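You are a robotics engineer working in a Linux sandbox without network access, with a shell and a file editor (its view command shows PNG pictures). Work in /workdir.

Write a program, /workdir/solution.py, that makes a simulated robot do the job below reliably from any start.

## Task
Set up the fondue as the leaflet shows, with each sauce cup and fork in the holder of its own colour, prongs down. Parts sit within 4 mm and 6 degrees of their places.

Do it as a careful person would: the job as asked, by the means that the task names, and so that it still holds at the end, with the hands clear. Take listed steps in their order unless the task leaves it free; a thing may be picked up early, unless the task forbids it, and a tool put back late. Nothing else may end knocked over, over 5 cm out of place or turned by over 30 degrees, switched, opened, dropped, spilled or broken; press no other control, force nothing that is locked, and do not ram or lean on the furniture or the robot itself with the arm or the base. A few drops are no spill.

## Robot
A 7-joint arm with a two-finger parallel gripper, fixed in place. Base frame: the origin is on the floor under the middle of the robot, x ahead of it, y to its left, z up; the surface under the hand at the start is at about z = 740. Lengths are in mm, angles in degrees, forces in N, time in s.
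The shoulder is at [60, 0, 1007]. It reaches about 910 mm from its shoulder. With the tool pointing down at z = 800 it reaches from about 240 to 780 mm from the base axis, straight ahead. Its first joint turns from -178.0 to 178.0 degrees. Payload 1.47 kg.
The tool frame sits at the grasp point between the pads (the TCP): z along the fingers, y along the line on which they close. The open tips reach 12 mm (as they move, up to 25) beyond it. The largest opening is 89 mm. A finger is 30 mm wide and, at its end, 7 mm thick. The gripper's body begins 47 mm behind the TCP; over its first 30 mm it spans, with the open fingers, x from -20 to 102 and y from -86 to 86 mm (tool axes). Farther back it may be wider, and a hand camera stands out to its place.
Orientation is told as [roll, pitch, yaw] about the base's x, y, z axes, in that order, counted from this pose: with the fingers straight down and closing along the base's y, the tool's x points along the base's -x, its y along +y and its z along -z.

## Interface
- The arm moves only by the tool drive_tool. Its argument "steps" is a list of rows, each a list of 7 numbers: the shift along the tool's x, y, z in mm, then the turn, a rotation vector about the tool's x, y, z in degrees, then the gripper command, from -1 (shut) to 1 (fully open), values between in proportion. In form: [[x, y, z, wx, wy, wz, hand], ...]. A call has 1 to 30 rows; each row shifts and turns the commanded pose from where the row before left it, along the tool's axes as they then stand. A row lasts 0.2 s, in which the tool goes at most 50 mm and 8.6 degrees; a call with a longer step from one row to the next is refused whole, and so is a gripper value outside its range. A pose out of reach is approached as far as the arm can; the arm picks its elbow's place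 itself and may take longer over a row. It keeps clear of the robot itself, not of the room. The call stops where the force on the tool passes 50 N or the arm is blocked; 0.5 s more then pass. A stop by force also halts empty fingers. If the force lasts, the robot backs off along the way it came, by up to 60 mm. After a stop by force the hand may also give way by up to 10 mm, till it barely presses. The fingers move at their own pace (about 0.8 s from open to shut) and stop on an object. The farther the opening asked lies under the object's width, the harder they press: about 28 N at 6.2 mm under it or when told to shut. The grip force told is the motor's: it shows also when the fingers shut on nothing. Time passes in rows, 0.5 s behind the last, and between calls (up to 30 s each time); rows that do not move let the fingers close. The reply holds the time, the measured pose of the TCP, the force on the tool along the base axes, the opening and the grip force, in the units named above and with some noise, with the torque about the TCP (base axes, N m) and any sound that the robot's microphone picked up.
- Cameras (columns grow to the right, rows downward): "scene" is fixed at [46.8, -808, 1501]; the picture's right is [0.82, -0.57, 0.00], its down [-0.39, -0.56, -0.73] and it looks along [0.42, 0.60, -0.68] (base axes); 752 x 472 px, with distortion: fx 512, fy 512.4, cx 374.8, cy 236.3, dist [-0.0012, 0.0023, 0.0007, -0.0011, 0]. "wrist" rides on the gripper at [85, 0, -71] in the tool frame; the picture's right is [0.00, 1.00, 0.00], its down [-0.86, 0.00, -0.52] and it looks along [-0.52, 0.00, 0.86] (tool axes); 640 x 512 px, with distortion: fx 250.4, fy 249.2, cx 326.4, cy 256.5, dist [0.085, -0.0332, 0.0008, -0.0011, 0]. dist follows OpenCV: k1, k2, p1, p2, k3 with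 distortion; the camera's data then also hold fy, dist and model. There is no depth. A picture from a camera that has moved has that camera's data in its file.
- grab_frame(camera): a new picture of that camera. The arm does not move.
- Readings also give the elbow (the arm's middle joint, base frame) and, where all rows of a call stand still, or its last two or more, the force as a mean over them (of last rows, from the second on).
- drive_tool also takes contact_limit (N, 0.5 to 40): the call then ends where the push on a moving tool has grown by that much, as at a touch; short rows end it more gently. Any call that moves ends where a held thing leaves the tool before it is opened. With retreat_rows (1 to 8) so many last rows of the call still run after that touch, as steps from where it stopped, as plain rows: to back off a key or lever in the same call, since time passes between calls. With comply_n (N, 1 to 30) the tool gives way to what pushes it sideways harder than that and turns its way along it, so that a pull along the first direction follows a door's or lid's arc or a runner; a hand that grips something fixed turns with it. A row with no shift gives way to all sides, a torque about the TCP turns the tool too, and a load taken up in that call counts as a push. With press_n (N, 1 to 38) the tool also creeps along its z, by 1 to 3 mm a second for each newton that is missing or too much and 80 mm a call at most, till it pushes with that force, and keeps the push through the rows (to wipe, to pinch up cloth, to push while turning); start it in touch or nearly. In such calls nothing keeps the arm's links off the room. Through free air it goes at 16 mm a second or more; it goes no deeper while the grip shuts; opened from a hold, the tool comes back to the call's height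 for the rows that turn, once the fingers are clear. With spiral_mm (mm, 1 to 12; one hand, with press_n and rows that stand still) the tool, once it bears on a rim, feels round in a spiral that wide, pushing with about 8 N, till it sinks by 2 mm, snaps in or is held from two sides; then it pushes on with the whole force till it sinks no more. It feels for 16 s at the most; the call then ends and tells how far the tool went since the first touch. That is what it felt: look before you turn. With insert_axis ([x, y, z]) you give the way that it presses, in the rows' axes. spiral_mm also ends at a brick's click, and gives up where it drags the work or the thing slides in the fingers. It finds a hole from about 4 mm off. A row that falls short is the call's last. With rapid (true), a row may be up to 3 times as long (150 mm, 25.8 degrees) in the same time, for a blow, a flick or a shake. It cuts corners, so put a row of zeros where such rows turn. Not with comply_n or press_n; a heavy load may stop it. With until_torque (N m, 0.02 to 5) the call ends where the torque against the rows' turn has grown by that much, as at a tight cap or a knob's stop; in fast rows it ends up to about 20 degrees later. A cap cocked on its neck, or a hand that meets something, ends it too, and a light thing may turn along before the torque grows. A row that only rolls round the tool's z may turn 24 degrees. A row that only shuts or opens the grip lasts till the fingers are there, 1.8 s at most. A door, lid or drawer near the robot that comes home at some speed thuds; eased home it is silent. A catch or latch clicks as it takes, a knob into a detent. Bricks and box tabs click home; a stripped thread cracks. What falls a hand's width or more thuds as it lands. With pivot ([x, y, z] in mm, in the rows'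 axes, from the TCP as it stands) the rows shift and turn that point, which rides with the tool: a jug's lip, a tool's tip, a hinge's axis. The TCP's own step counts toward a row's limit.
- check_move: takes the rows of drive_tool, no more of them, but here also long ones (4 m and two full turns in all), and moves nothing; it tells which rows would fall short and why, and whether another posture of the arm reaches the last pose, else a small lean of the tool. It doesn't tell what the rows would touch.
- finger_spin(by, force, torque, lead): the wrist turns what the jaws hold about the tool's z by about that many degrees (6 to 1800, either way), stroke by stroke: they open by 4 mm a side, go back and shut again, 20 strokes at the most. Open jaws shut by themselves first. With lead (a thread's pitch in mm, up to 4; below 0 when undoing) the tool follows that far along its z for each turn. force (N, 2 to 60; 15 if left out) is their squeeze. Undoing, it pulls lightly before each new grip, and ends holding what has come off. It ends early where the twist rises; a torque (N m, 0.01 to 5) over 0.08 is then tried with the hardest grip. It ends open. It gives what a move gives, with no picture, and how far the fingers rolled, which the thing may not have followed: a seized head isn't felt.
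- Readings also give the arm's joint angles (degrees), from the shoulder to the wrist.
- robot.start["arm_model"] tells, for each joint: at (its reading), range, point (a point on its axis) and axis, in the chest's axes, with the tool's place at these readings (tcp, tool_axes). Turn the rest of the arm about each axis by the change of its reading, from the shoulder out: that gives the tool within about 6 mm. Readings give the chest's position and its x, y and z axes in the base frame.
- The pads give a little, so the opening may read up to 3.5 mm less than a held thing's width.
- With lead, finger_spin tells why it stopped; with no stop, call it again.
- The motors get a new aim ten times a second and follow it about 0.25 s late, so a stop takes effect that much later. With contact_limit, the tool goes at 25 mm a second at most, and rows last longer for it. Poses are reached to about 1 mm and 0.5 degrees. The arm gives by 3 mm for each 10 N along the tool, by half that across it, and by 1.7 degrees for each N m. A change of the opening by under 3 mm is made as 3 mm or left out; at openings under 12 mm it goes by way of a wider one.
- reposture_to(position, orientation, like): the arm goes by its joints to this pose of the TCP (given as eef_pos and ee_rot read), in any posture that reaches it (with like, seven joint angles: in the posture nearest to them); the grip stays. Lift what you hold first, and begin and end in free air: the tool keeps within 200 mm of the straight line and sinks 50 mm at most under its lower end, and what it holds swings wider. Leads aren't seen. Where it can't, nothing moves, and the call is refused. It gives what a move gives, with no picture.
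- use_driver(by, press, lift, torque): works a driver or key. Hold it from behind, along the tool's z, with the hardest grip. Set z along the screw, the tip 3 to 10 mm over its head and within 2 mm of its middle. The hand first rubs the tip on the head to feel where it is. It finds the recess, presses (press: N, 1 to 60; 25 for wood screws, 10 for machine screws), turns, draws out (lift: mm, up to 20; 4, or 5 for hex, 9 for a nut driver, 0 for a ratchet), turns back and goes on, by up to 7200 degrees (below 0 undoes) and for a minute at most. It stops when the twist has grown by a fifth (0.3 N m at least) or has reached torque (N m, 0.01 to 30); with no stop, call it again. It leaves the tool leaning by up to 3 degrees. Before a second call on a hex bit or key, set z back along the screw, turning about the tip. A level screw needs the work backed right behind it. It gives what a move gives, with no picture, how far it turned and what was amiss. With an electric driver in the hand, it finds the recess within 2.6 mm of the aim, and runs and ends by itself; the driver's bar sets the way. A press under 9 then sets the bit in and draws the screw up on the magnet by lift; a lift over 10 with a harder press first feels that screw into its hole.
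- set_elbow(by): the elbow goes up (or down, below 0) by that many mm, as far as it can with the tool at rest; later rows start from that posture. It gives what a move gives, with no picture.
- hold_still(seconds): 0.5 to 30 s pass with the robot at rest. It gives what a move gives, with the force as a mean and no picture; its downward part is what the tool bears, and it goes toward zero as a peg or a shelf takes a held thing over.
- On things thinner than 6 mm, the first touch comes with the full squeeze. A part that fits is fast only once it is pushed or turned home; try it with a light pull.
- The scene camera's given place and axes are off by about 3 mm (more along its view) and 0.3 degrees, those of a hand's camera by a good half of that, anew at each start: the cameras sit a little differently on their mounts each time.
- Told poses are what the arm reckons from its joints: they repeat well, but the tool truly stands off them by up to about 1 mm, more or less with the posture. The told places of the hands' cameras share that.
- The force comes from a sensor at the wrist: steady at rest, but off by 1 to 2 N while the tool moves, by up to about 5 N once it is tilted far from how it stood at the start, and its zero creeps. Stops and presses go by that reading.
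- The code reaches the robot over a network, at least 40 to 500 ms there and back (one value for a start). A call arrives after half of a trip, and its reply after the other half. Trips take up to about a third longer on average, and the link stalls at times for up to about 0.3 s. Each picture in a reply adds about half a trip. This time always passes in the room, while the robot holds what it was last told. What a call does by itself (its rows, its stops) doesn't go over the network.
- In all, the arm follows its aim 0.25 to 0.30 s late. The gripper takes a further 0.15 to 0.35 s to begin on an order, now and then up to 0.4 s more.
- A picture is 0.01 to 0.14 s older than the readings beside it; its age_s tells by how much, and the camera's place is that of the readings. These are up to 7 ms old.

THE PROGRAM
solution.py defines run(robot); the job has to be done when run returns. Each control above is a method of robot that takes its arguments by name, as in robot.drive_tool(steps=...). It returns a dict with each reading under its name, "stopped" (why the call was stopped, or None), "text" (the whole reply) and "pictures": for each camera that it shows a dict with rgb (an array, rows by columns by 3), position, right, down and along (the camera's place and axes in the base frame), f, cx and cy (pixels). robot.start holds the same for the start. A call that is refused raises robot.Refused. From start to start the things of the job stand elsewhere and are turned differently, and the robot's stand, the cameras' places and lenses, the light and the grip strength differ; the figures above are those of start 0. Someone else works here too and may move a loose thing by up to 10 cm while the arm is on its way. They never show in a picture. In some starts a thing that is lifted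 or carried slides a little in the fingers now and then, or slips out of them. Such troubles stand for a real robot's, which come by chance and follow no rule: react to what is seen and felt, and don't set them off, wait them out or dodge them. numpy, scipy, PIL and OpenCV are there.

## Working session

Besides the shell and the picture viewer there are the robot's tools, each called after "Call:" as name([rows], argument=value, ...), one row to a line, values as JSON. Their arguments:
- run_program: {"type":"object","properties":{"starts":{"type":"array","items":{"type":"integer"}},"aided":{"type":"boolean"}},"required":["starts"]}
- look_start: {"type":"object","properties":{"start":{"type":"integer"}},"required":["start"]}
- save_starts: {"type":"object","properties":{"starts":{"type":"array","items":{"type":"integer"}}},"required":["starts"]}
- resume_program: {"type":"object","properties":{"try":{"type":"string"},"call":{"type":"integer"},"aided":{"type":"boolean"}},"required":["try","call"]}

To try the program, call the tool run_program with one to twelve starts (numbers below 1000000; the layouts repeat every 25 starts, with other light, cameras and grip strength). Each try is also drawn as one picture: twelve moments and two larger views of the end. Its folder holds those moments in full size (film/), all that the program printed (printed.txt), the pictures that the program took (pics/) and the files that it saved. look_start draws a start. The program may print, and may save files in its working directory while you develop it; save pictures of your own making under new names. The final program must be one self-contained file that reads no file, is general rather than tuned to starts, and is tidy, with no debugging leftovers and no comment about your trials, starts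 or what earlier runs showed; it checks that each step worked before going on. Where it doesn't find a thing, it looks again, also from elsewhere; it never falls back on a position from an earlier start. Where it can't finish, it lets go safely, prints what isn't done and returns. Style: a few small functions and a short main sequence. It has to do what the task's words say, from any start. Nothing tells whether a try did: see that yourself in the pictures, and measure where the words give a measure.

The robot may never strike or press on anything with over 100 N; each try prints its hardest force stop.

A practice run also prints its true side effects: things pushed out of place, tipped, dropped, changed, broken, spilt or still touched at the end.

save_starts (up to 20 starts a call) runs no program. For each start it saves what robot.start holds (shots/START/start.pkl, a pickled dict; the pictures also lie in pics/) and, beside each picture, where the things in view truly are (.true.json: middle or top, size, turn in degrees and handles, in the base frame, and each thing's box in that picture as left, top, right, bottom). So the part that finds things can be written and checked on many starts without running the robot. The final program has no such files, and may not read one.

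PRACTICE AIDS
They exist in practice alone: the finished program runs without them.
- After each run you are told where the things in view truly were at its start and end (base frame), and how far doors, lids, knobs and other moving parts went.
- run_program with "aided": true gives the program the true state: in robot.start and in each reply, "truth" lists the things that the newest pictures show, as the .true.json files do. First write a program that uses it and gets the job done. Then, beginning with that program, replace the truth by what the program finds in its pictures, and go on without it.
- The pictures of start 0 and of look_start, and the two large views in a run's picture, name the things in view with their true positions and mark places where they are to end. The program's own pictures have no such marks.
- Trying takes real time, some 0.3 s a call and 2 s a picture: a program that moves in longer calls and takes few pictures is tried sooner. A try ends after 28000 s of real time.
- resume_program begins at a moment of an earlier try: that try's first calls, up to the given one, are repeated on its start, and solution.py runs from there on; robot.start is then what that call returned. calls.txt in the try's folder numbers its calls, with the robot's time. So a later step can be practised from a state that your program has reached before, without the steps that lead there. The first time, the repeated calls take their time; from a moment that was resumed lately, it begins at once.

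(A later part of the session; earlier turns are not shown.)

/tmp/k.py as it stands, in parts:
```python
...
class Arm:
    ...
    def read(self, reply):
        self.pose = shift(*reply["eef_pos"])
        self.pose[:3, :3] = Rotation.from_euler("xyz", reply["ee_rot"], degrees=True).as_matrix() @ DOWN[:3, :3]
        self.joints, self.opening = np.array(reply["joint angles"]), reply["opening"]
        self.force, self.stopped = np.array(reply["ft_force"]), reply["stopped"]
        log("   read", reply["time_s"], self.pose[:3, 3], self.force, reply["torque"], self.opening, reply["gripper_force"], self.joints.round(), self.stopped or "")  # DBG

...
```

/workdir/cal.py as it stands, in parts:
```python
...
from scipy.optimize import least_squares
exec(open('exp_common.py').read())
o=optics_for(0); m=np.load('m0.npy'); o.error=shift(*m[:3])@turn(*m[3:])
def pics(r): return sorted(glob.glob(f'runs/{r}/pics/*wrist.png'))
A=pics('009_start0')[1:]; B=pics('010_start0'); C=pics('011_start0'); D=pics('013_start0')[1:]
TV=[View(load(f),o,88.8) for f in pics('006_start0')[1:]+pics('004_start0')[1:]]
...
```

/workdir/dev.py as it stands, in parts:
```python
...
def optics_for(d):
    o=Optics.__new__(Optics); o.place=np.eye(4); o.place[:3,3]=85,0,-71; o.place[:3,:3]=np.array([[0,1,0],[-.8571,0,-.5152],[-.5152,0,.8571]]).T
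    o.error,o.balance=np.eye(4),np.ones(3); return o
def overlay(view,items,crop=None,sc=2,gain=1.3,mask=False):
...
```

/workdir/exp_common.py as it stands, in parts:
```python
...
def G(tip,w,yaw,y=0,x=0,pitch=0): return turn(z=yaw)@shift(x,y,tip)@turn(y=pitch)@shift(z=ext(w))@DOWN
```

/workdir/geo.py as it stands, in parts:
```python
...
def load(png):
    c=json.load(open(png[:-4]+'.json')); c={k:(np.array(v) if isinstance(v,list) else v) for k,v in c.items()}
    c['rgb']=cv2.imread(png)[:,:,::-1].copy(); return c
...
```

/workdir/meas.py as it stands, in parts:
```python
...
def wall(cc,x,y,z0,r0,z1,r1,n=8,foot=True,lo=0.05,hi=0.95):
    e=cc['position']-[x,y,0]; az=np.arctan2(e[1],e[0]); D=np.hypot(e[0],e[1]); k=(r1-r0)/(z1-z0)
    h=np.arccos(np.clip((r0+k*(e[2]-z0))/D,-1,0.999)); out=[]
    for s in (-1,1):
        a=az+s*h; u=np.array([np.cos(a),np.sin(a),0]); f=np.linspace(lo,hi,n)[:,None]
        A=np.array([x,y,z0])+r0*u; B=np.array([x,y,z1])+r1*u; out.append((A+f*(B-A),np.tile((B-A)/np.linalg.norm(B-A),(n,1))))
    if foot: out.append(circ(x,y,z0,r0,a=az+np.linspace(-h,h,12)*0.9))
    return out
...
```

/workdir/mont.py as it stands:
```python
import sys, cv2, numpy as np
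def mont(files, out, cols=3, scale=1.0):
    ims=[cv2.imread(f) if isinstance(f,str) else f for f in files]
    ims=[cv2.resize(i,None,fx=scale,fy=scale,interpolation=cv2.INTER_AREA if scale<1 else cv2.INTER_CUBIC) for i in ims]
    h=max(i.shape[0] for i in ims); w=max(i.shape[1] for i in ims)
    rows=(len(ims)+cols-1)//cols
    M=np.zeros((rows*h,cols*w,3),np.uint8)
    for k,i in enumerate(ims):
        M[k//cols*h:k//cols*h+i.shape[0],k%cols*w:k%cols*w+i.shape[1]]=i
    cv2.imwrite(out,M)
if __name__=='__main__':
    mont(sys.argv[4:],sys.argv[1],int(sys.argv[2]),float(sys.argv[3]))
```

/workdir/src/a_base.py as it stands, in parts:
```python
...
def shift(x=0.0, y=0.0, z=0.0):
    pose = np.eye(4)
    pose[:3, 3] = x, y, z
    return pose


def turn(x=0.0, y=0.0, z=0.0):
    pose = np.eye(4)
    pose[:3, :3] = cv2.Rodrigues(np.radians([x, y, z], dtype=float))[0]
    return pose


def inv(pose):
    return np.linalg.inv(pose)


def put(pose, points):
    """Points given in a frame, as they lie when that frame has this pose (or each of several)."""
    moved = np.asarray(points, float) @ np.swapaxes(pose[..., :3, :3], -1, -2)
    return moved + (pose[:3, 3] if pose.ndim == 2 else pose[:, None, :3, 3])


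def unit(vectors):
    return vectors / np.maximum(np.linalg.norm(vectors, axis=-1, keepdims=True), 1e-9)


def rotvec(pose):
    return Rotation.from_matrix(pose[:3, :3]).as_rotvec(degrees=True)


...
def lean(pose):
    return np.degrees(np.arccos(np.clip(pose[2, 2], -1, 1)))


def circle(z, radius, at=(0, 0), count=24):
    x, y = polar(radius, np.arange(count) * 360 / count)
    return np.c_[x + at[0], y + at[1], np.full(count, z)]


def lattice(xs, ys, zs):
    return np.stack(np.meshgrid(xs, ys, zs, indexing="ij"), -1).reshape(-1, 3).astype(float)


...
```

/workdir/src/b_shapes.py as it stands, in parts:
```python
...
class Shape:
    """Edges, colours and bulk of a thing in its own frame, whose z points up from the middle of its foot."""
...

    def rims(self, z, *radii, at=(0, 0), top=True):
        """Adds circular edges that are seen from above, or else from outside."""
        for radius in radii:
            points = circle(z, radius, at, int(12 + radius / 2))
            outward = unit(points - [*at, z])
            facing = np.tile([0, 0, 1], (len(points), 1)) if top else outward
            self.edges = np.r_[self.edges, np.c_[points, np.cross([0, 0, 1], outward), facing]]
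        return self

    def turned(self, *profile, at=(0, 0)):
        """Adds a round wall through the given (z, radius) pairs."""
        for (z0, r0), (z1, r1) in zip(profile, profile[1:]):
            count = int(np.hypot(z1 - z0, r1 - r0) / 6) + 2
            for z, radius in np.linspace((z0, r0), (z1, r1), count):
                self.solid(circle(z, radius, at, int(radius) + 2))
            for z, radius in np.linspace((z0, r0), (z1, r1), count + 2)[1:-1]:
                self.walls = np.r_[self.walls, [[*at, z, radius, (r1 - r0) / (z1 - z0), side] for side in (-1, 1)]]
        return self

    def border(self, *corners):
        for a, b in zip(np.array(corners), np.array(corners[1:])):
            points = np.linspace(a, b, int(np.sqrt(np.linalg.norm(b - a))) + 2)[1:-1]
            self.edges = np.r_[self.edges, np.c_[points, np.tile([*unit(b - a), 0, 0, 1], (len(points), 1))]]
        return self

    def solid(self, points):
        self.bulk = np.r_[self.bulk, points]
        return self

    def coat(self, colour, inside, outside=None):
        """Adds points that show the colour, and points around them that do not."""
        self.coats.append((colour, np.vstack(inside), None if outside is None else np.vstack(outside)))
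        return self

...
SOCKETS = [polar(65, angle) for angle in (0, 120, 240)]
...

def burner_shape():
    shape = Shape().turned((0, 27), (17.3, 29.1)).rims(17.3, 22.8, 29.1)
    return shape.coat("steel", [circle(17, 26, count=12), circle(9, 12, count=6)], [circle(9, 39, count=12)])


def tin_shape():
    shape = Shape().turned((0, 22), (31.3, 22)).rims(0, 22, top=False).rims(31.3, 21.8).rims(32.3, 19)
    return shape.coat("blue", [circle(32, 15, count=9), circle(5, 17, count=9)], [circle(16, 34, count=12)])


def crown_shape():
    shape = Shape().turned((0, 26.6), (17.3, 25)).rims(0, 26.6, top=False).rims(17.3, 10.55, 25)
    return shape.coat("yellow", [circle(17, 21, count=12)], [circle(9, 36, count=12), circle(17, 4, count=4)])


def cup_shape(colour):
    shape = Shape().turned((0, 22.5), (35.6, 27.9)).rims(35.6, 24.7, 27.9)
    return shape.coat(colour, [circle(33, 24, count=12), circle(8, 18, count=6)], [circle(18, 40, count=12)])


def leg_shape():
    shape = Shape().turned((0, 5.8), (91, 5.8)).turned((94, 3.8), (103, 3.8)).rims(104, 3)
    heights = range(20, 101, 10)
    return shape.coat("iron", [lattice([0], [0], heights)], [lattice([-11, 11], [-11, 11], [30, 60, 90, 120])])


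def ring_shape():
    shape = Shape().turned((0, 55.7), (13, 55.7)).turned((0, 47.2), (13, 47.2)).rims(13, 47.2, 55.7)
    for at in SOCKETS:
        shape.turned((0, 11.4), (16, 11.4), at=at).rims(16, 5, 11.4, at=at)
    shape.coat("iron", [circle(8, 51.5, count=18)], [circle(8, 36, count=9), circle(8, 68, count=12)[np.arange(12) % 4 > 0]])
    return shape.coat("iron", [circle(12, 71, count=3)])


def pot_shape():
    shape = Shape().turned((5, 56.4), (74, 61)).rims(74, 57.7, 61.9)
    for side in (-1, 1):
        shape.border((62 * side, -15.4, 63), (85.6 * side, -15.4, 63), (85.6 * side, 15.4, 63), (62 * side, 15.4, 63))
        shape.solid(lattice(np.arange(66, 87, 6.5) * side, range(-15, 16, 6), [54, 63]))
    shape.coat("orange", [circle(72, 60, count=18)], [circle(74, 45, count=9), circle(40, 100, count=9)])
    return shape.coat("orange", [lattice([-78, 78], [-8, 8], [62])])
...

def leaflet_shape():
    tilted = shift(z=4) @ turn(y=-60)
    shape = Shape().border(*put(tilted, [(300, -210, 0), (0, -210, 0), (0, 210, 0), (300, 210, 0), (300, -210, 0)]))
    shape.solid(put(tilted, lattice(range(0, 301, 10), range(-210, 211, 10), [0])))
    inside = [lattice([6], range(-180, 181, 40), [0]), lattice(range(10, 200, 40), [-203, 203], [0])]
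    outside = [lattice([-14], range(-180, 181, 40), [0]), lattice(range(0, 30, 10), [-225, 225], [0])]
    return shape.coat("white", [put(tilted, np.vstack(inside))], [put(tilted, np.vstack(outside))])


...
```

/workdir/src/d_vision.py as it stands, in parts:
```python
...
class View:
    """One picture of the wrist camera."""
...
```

View /workdir/v/a.png

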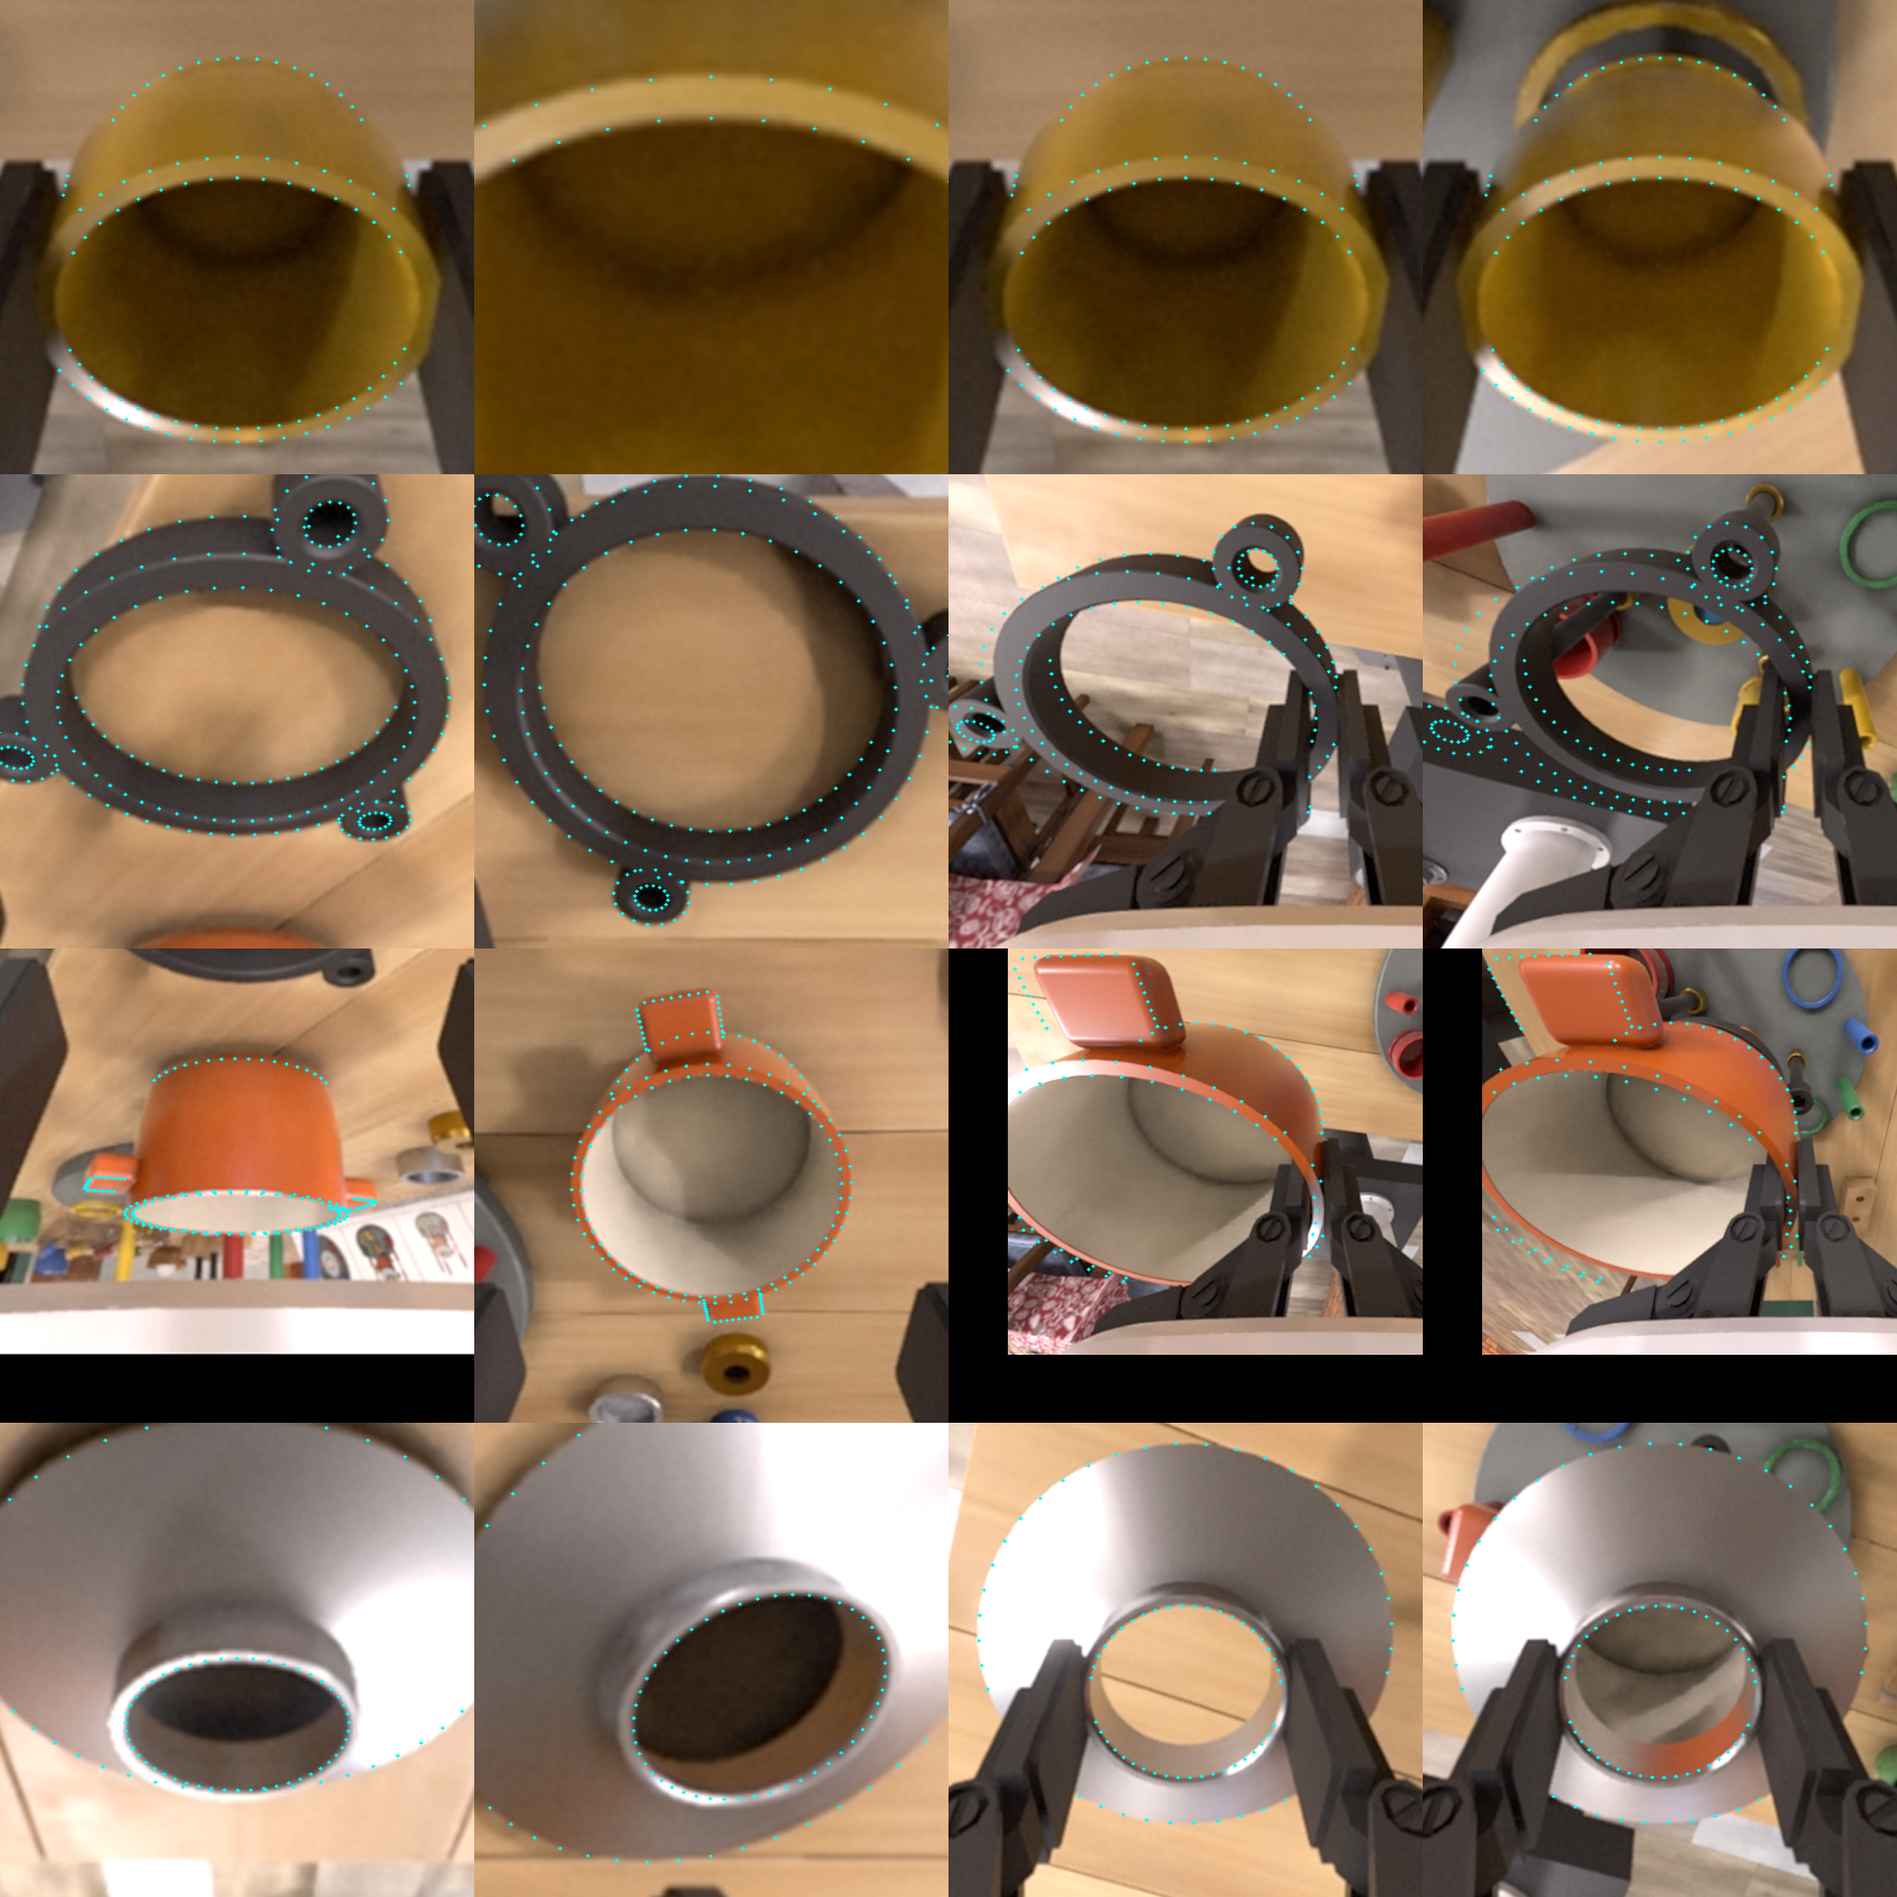

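```bash
cd /workdir && export OMP_NUM_THREADS=1; python3 - <<'E'
s=open('src/b_shapes.py').read()
a=s.index('    def rims(');b=s.index('    def turned(')
s=s[:a]+'''    def rims(self, z, *radii, at=(0, 0), side=0):
        """Adds circular edges that are seen from above, or only on the near (side 1) or far (side -1) wall."""
        for radius in radii:
            points = circle(z, radius, at, int(12 + radius / 2))
            outward = unit(points - [*at, z])
            facing = outward * side + [0, 0, -0.1 if side else 1]
            self.edges = np.r_[self.edges, np.c_[points, np.cross([0, 0, 1], outward), facing]]
        return self

'''+s[b:]
a=s.index('def burner_shape');b=s.index('def leaflet_shape')
s=s[:a]+'''def burner_shape():
    shape = Shape().turned((1, 29), (17, 29)).rims(17.4, 29.1).rims(16.6, 22.8).rims(0.6, 28.9, side=1)
    return shape.coat("steel", [circle(17, 26, count=12), circle(9, 12, count=6)], [circle(9, 41, count=12)])


def tin_shape():
    shape = Shape().turned((1, 21.9), (31, 21.9)).rims(0.6, 21.7, side=1).rims(30.9, 21.8).rims(32.9, 19.15)
    return shape.coat("blue", [circle(32, 15, count=9), circle(5, 17, count=9)], [circle(16, 36, count=12)])


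def crown_shape():
    shape = Shape().turned((1, 27), (13, 27)).rims(0.7, 26.9, side=1).rims(17, 10.7, 24.95).solid(circle(17, 22))
    return shape.coat("yellow", [circle(17, 21, count=12)], [circle(9, 38, count=12), circle(17, 4, count=4)])


def cup_shape(colour):
    shape = Shape().turned((8, 25), (35, 27.7)).rims(35.6, 24.7, 27.9).rims(4.7, 24, side=1)
    return shape.coat(colour, [circle(33, 24, count=12), circle(8, 18, count=6)], [circle(18, 42, count=12)])


def leg_shape():
    shape = Shape().turned((0, 5.8), (91, 5.8)).turned((94, 3.8), (103, 3.8)).rims(104, 3).rims(0.5, 5.6, side=1)
    heights = range(20, 101, 10)
    return shape.coat("iron", [lattice([0], [0], heights)], [lattice([-11, 11], [-11, 11], [30, 60, 90, 120])])


def ring_shape():
    shape = Shape().turned((1, 55.8), (15, 55.8)).rims(15.6, 47.1, 55.75).solid(circle(15, 48, count=48))
    shape.rims(1.4, 55.9, side=1).rims(0.8, 47.2, side=-1)
    for at in SOCKETS:
        shape.turned((1, 11.5), (15, 11.5), at=at).rims(15, 5.1, 11.5, at=at)
    between_eyes = put(turn(z=60), circle(8, 71, count=3))
    shape.coat("iron", [circle(8, 51.5, count=18)], [circle(8, 33, count=9), put(turn(z=20), between_eyes), between_eyes])
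    return shape.coat("iron", [circle(12, 71, count=3)], [between_eyes])


def pot_shape():
    shape = Shape().turned((12, 60), (73, 61)).rims(74, 57.7, 61.9).rims(11, 60, side=1).solid(circle(3, 54, count=48))
    for side in (-1, 1):
        shape.border((64 * side, -15.3, 63), (85.5 * side, -15.3, 63), (85.5 * side, 15.3, 63), (64 * side, 15.3, 63))
        shape.solid(lattice(np.arange(66, 87, 6.5) * side, range(-15, 16, 6), [54, 63]))
    shape.coat("orange", [circle(72, 60, count=18)], [circle(74, 45, count=9), circle(40, 100, count=9)])
    return shape.coat("orange", [lattice([-80, -68, 68, 80], [-10, 10], [63])], [lattice([-80, 80], [-24, 24], [63])])


def guard_shape():
    shape = Shape().turned((6.7, 64), (20, 27.5), (31, 27.5)).rims(6.7, 64.05).rims(31.1, 24.95)
    return shape.coat("steel", [circle(9, 57, count=12), circle(17, 38, count=6)], [circle(5, 76, count=12)])


def fork_shape(colour):
    shape = Shape().turned((35, 2), (133, 2)).turned((138, 6), (217, 6)).solid(lattice([-4, 4], [0], range(0, 36, 6)))
    shape.border((0, -3, 135), (0, 3, 135)).border((0, -3, 220), (0, 3, 220))
    shape.coat(colour, [lattice([0], [0], range(139, 218, 6))],
               [lattice([0], [-14, 0, 14], [126, 229]), lattice([0], [-14, 14], [150, 177, 204])])
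    return shape


'''+s[b:]
open('src/b_shapes.py','w').write(s)
E
cat > t2.py <<'E'
from dev import *
exec(open('exp_common.py').read())
o=optics_for(0); m=np.load('m0.npy'); o.error=shift(*m[:3])@turn(*m[3:]); print(m)
def pics(r): return sorted(glob.glob(f'runs/{r}/pics/*wrist.png'))
C=pics('011_start0')
out=[]
rng=np.random.default_rng(0)
for sh,fs,w,g in [(ring_shape(),C[-18:-13],10.4,G(3,9,90,y=51.5)),(pot_shape(),C[-11:-7],6.7,G(44,4,180,y=59))]:
  for f in fs:
    v=View(load(f),o,w); P=v.tool@inv(g); R=[]; fr=v.tool@shift(z=15)
    for k in range(25):
        s=rng.normal(size=6)*[2,0,2,2,5,3]
        R.append(fit(sh,[v],fr@shift(*s[:3])@turn(*s[3:])@inv(fr)@P,(6,2,6,4,8,5),fr,reaches=(12,8,6,4,3,2,2)))
    Q,a=max(R,key=lambda r:r[1]); d=inv(fr)@Q@g@shift(z=15)
    print(f,round(a,2),d[:3,3],rotvec(d),sum(r[1]>a-.03 for r in R),Q[:3,3],lean(Q)); out.append(overlay(v,[(sh,Q)],(put(Q,sh.bulk.mean(0)),200),1.2,mask=True))
mont(out,'v/a.png',5)
E
python3 t2.py; sed -n '/PICK ring/,$p' runs/011_start0/log.txt | head -50
```

```text
[ 0.47 -0.19  2.58  0.    0.1  -0.01]
runs/011_start0/pics/247_wrist.png 0.55 [-0.14  1.62 -0.23] [-0.12 -0.24  0.05] 12 [316.84 403.08 872.03] 0.6413563759564263
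runs/011_start0/pics/249_wrist.png 0.48 [-0.11  1.6   4.34] [-1.87 -0.59  0.04] 1 [507.43 -46.12 945.19] 1.8350137276635137
runs/011_start0/pics/251_wrist.png 0.52 [-0.07  1.57  4.3 ] [-1.92 -0.64 -0.06] 2 [506.69 -46.81 866.65] 2.0445582008085488
runs/011_start0/pics/254_wrist.png 0.52 [-0.11  1.61  4.37] [-0.12 -0.55 -0.06] 5 [507.23 -45.32 850.24] 0.7146541434419966
runs/011_start0/pics/257_wrist.png 0.53 [-0.08  1.65  4.52] [ 0.61 -0.5  -0.12] 4 [510.76 -45.63 850.51] 0.941274232073897
runs/011_start0/pics/269_wrist.png 0.6 [-0.74  0.66 -0.59] [-1.56 -0.01  0.62] 7 [413.95 219.48 949.57] 1.6660515582599322
runs/011_start0/pics/272_wrist.png 0.49 [-3.67  0.66  2.86] [-1.88  0.13  3.38] 1 [509.38 -44.68 945.96] 2.036521877991624
runs/011_start0/pics/274_wrist.png 0.49 [0.56 0.91 2.23] [-2.13 -0.   -0.6 ] 4 [509.94 -44.66 881.2 ] 2.0211904903599116
runs/011_start0/pics/276_wrist.png 0.5 [0.29 0.71 2.77] [-1.    0.29 -0.32] 1 [507.72 -44.47 859.89] 0.7208024434048237
PICK ring
   read 281.8 [327.2 355.5 900. ] [-0.3 -0.2  0.6] [0.02, -0.02, -0.02] 30.1 0.2 [ 35.   0.  18. 129.  -0.  51.  41.] 
   read 283.2 [327.7 355.3 900.1] [-0.2  0.   0.5] [-0.02, -0.03, -0.02] 40.0 0.1 [ 35.   0.  18. 129.  -0.  51.  41.] 
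pic ring [('pot ring', [315.0, 415.0, 748.0], 12.0, 0)]
   read 284.8 [328.  355.4 793.5] [-0.1  0.3  1. ] [-0.05, -0.01, -0.02] 40.0 0.0 [ 36.  13.  17. 134.  -7.  34.  46.] 
   read 286.1 [327.3 355.1 767.8] [-0.2 -0.4  0.4] [0.05, -0.04, -0.02] 40.0 0.1 [ 37.  17.  16. 134.  -9.  30.  48.] 
   read 287.7 [327.3 355.3 767.9] [-0.5  0.   0.4] [0.01, -0.06, 0.01] 10.4 27.8 [ 37.  17.  16. 134.  -9.  30.  48.] 
   read 289.1 [327.9 355.1 793. ] [-0.1  0.2 -2.7] [-0.19, -0.03, -0.02] 10.4 27.7 [ 36.  13.  17. 134.  -7.  34.  46.] 
   read 290.5 [327.8 354.8 900.4] [-0.2 -0.3 -2.7] [-0.12, -0.06, -0.02] 10.4 27.3 [ 34.   0.  19. 128.  -0.  52.  41.] 
pic ring [('pot ring', [316.0, 414.0, 880.0], 12.0, 1)]
PLACE ring
   read 293.5 [531.5 -89.3 979.7] [-0.2 -0.2 -2.9] [-0.12, -0.11, -0.01] 10.4 28.1 [  1.   1. -12. 113.   1.  65. -40.] 
pic ring [('pot ring', [503.0, -37.0, 953.0], 29.0, 2)]
   read 295.0 [531.3 -89.5 901.4] [-0.2 -0.1 -2.7] [-0.13, -0.1, 0.0] 10.4 28.6 [  0.   6. -12. 121.   2.  53. -41.] 
pic ring [('pot ring', [503.0, -38.0, 874.0], 29.0, 2)]
target [531.5 -89.  876.8]
   read 297.7 [531.6 -88.4 883. ] [-0.3 -0.6 -1.5] [0.01, -0.09, -0.02] 10.4 28.4 [  0.   8. -11. 122.   2.  50. -42.] stopped in row 8: the force on the tool changed by as much as was asked; the commanded pose now lies on the row's line, as far along as the tool got
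off [0.1 0.6 6.2]
pic ring [('pot ring', [503.0, -36.0, 858.0], 29.0, 0)]
   read 315.4 [534.8 -88.9 882.7] [-2.3  1.1  5.1] [0.01, 0.05, 0.06] 10.4 27.9 [ -0.   8. -11. 122.   2.  50. -41.] 
spiral [3.3 0.1 5.9]
pic ring [('pot ring', [506.0, -36.0, 859.0], 29.0, 0)]
   read 317.8 [534.3 -89.4 883. ] [0.  0.3 0.3] [-0.07, 0.0, -0.03] 30.1 0.1 [ -0.   8. -11. 122.   2.  50. -41.] 
   read 319.3 [531.5 -88.6 975.9] [-0.4  0.   0.3] [-0.01, -0.06, -0.03] 30.1 0.1 [  0.   2. -11. 114.  -0.  65. -40.] 
pic ring [('pot ring', [502.0, -36.0, 858.0], 28.0, 0)]
PICK fondue pot
   read 321.6 [ 422.6  163.7 1020.5] [-0.1 -0.3 -0.2] [0.04, -0.02, -0.01] 30.1 0.0 [ 25. -16.  -1. 124.   0.  71.  15.] 
   read 323.0 [ 423.4  163.2 1019.9] [-0.2 -0.1  0.6] [-0.01, -0.03, -0.01] 40.0 0.1 [ 25. -15.  -1. 124.  -0.  71.  15.] 
pic fondue pot [('fondue pot', [414.0, 222.0, 777.0], 9.0, 0)]
   read 325.0 [422.8 163.  834. ] [ 0.  -0.2  0.1] [0.0, 0.0, -0.02] 40.0 0.1 [ 24.  -1.   0. 142.   0.  38.  15.] 
   read 326.4 [423.2 163.6 808.9] [-0.3 -0.1  0.5] [0.01, -0.05, -0.01] 40.0 0.2 [ 24.   3.   0. 143.   0.  34.  15.] 
   read 328.1 [423.2 163.8 808.8] [-0.4  0.6  0.3] [0.04, -0.01, -0.06] 6.7 27.8 [ 24.   3.   0. 143.   0.  34.  15.] 
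   read 329.6 [422.6 163.7 833.7] [ 0.1  0.2 -4.4] [-0.28, -0.03, -0.02] 6.7 27.9 [ 24.  -1.   0. 142.  -0.  38.  15.] 
   read 331.4 [ 423.1  163.8 1019.5] [ 0.1 -0.1 -3.9] [-0.24, -0.03, -0.02] 6.7 28.0 [ 23. -15.   1. 124.   0.  71.  15.] 
pic fondue pot [('fondue pot', [414.0, 221.0, 987.0], 9.0, 2)]
PLACE fondue pot
   read 334.8 [ 565.6  -45.8 1020. ] [-0.3  0.1 -4.2] [-0.02, -0.3, 0.0] 6.4 28.0 [ -6.   6.   0. 102.   0.  73. -94.] 
pic fondue pot [('fondue pot', [508.0, -44.0, 983.0], 89.0, 2)]
   read 336.2 [566.3 -44.9 954.9] [-0.4 -0.2 -4.2] [0.01, -0.28, -0.02] 6.4 27.7 [ -6.   8.   0. 109.   0.  63. -94.] 
pic fondue pot [('fondue pot', [509.0, -44.0, 918.0], 89.0, 2)]
target [565.5 -45.  926.5]
   read 339.4 [565.9 -45.3 932.2] [-0.1  0.2 -1.1] [-0.01, -0.01, -0.02] 6.4 27.7 [ -6.  10.   0. 111.   0.  60. -94.] stopped in row 11: the force on the tool changed by as much as was asked; the commanded pose now lies on the row's line, as far along as the tool got
off [ 0.4 -0.3  5.7]
pic fondue pot [('fondue pot', [508.0, -45.0, 897.0], 89.0, 0)]
   read 341.0 [565.7 -45.3 932.4] [0.  0.1 0.5] [-0.04, -0.02, 0.0] 30.4 0.1 [ -6.   9.   0. 112.  -0.  59. -94.] 
   read 342.4 [ 564.3  -44.  1020. ] [-0.2  0.1  0.1] [-0.04, -0.03, -0.01] 30.4 0.0 [ -6.   5.   1. 102.  -0.  72. -93.] 
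pic fondue pot [('fondue pot', [508.0, -44.0, 897.0], 89.0, 0)]
PICK guard
   read 346.0 [627.8 450.9 880.1] [-0.2 -0.1  0.4] [0.0, -0.01, 0.0] 30.4 0.1 [41. 46. -2. 68. -5. 52. 22.] 
   read 347.8 [628.1 450.5 880.4] [-0.1 -0.1  0.4] [-0.01, 0.0, 0.0] 80.0 0.0 [41. 46. -2. 68. -5. 52. 22.] 
```

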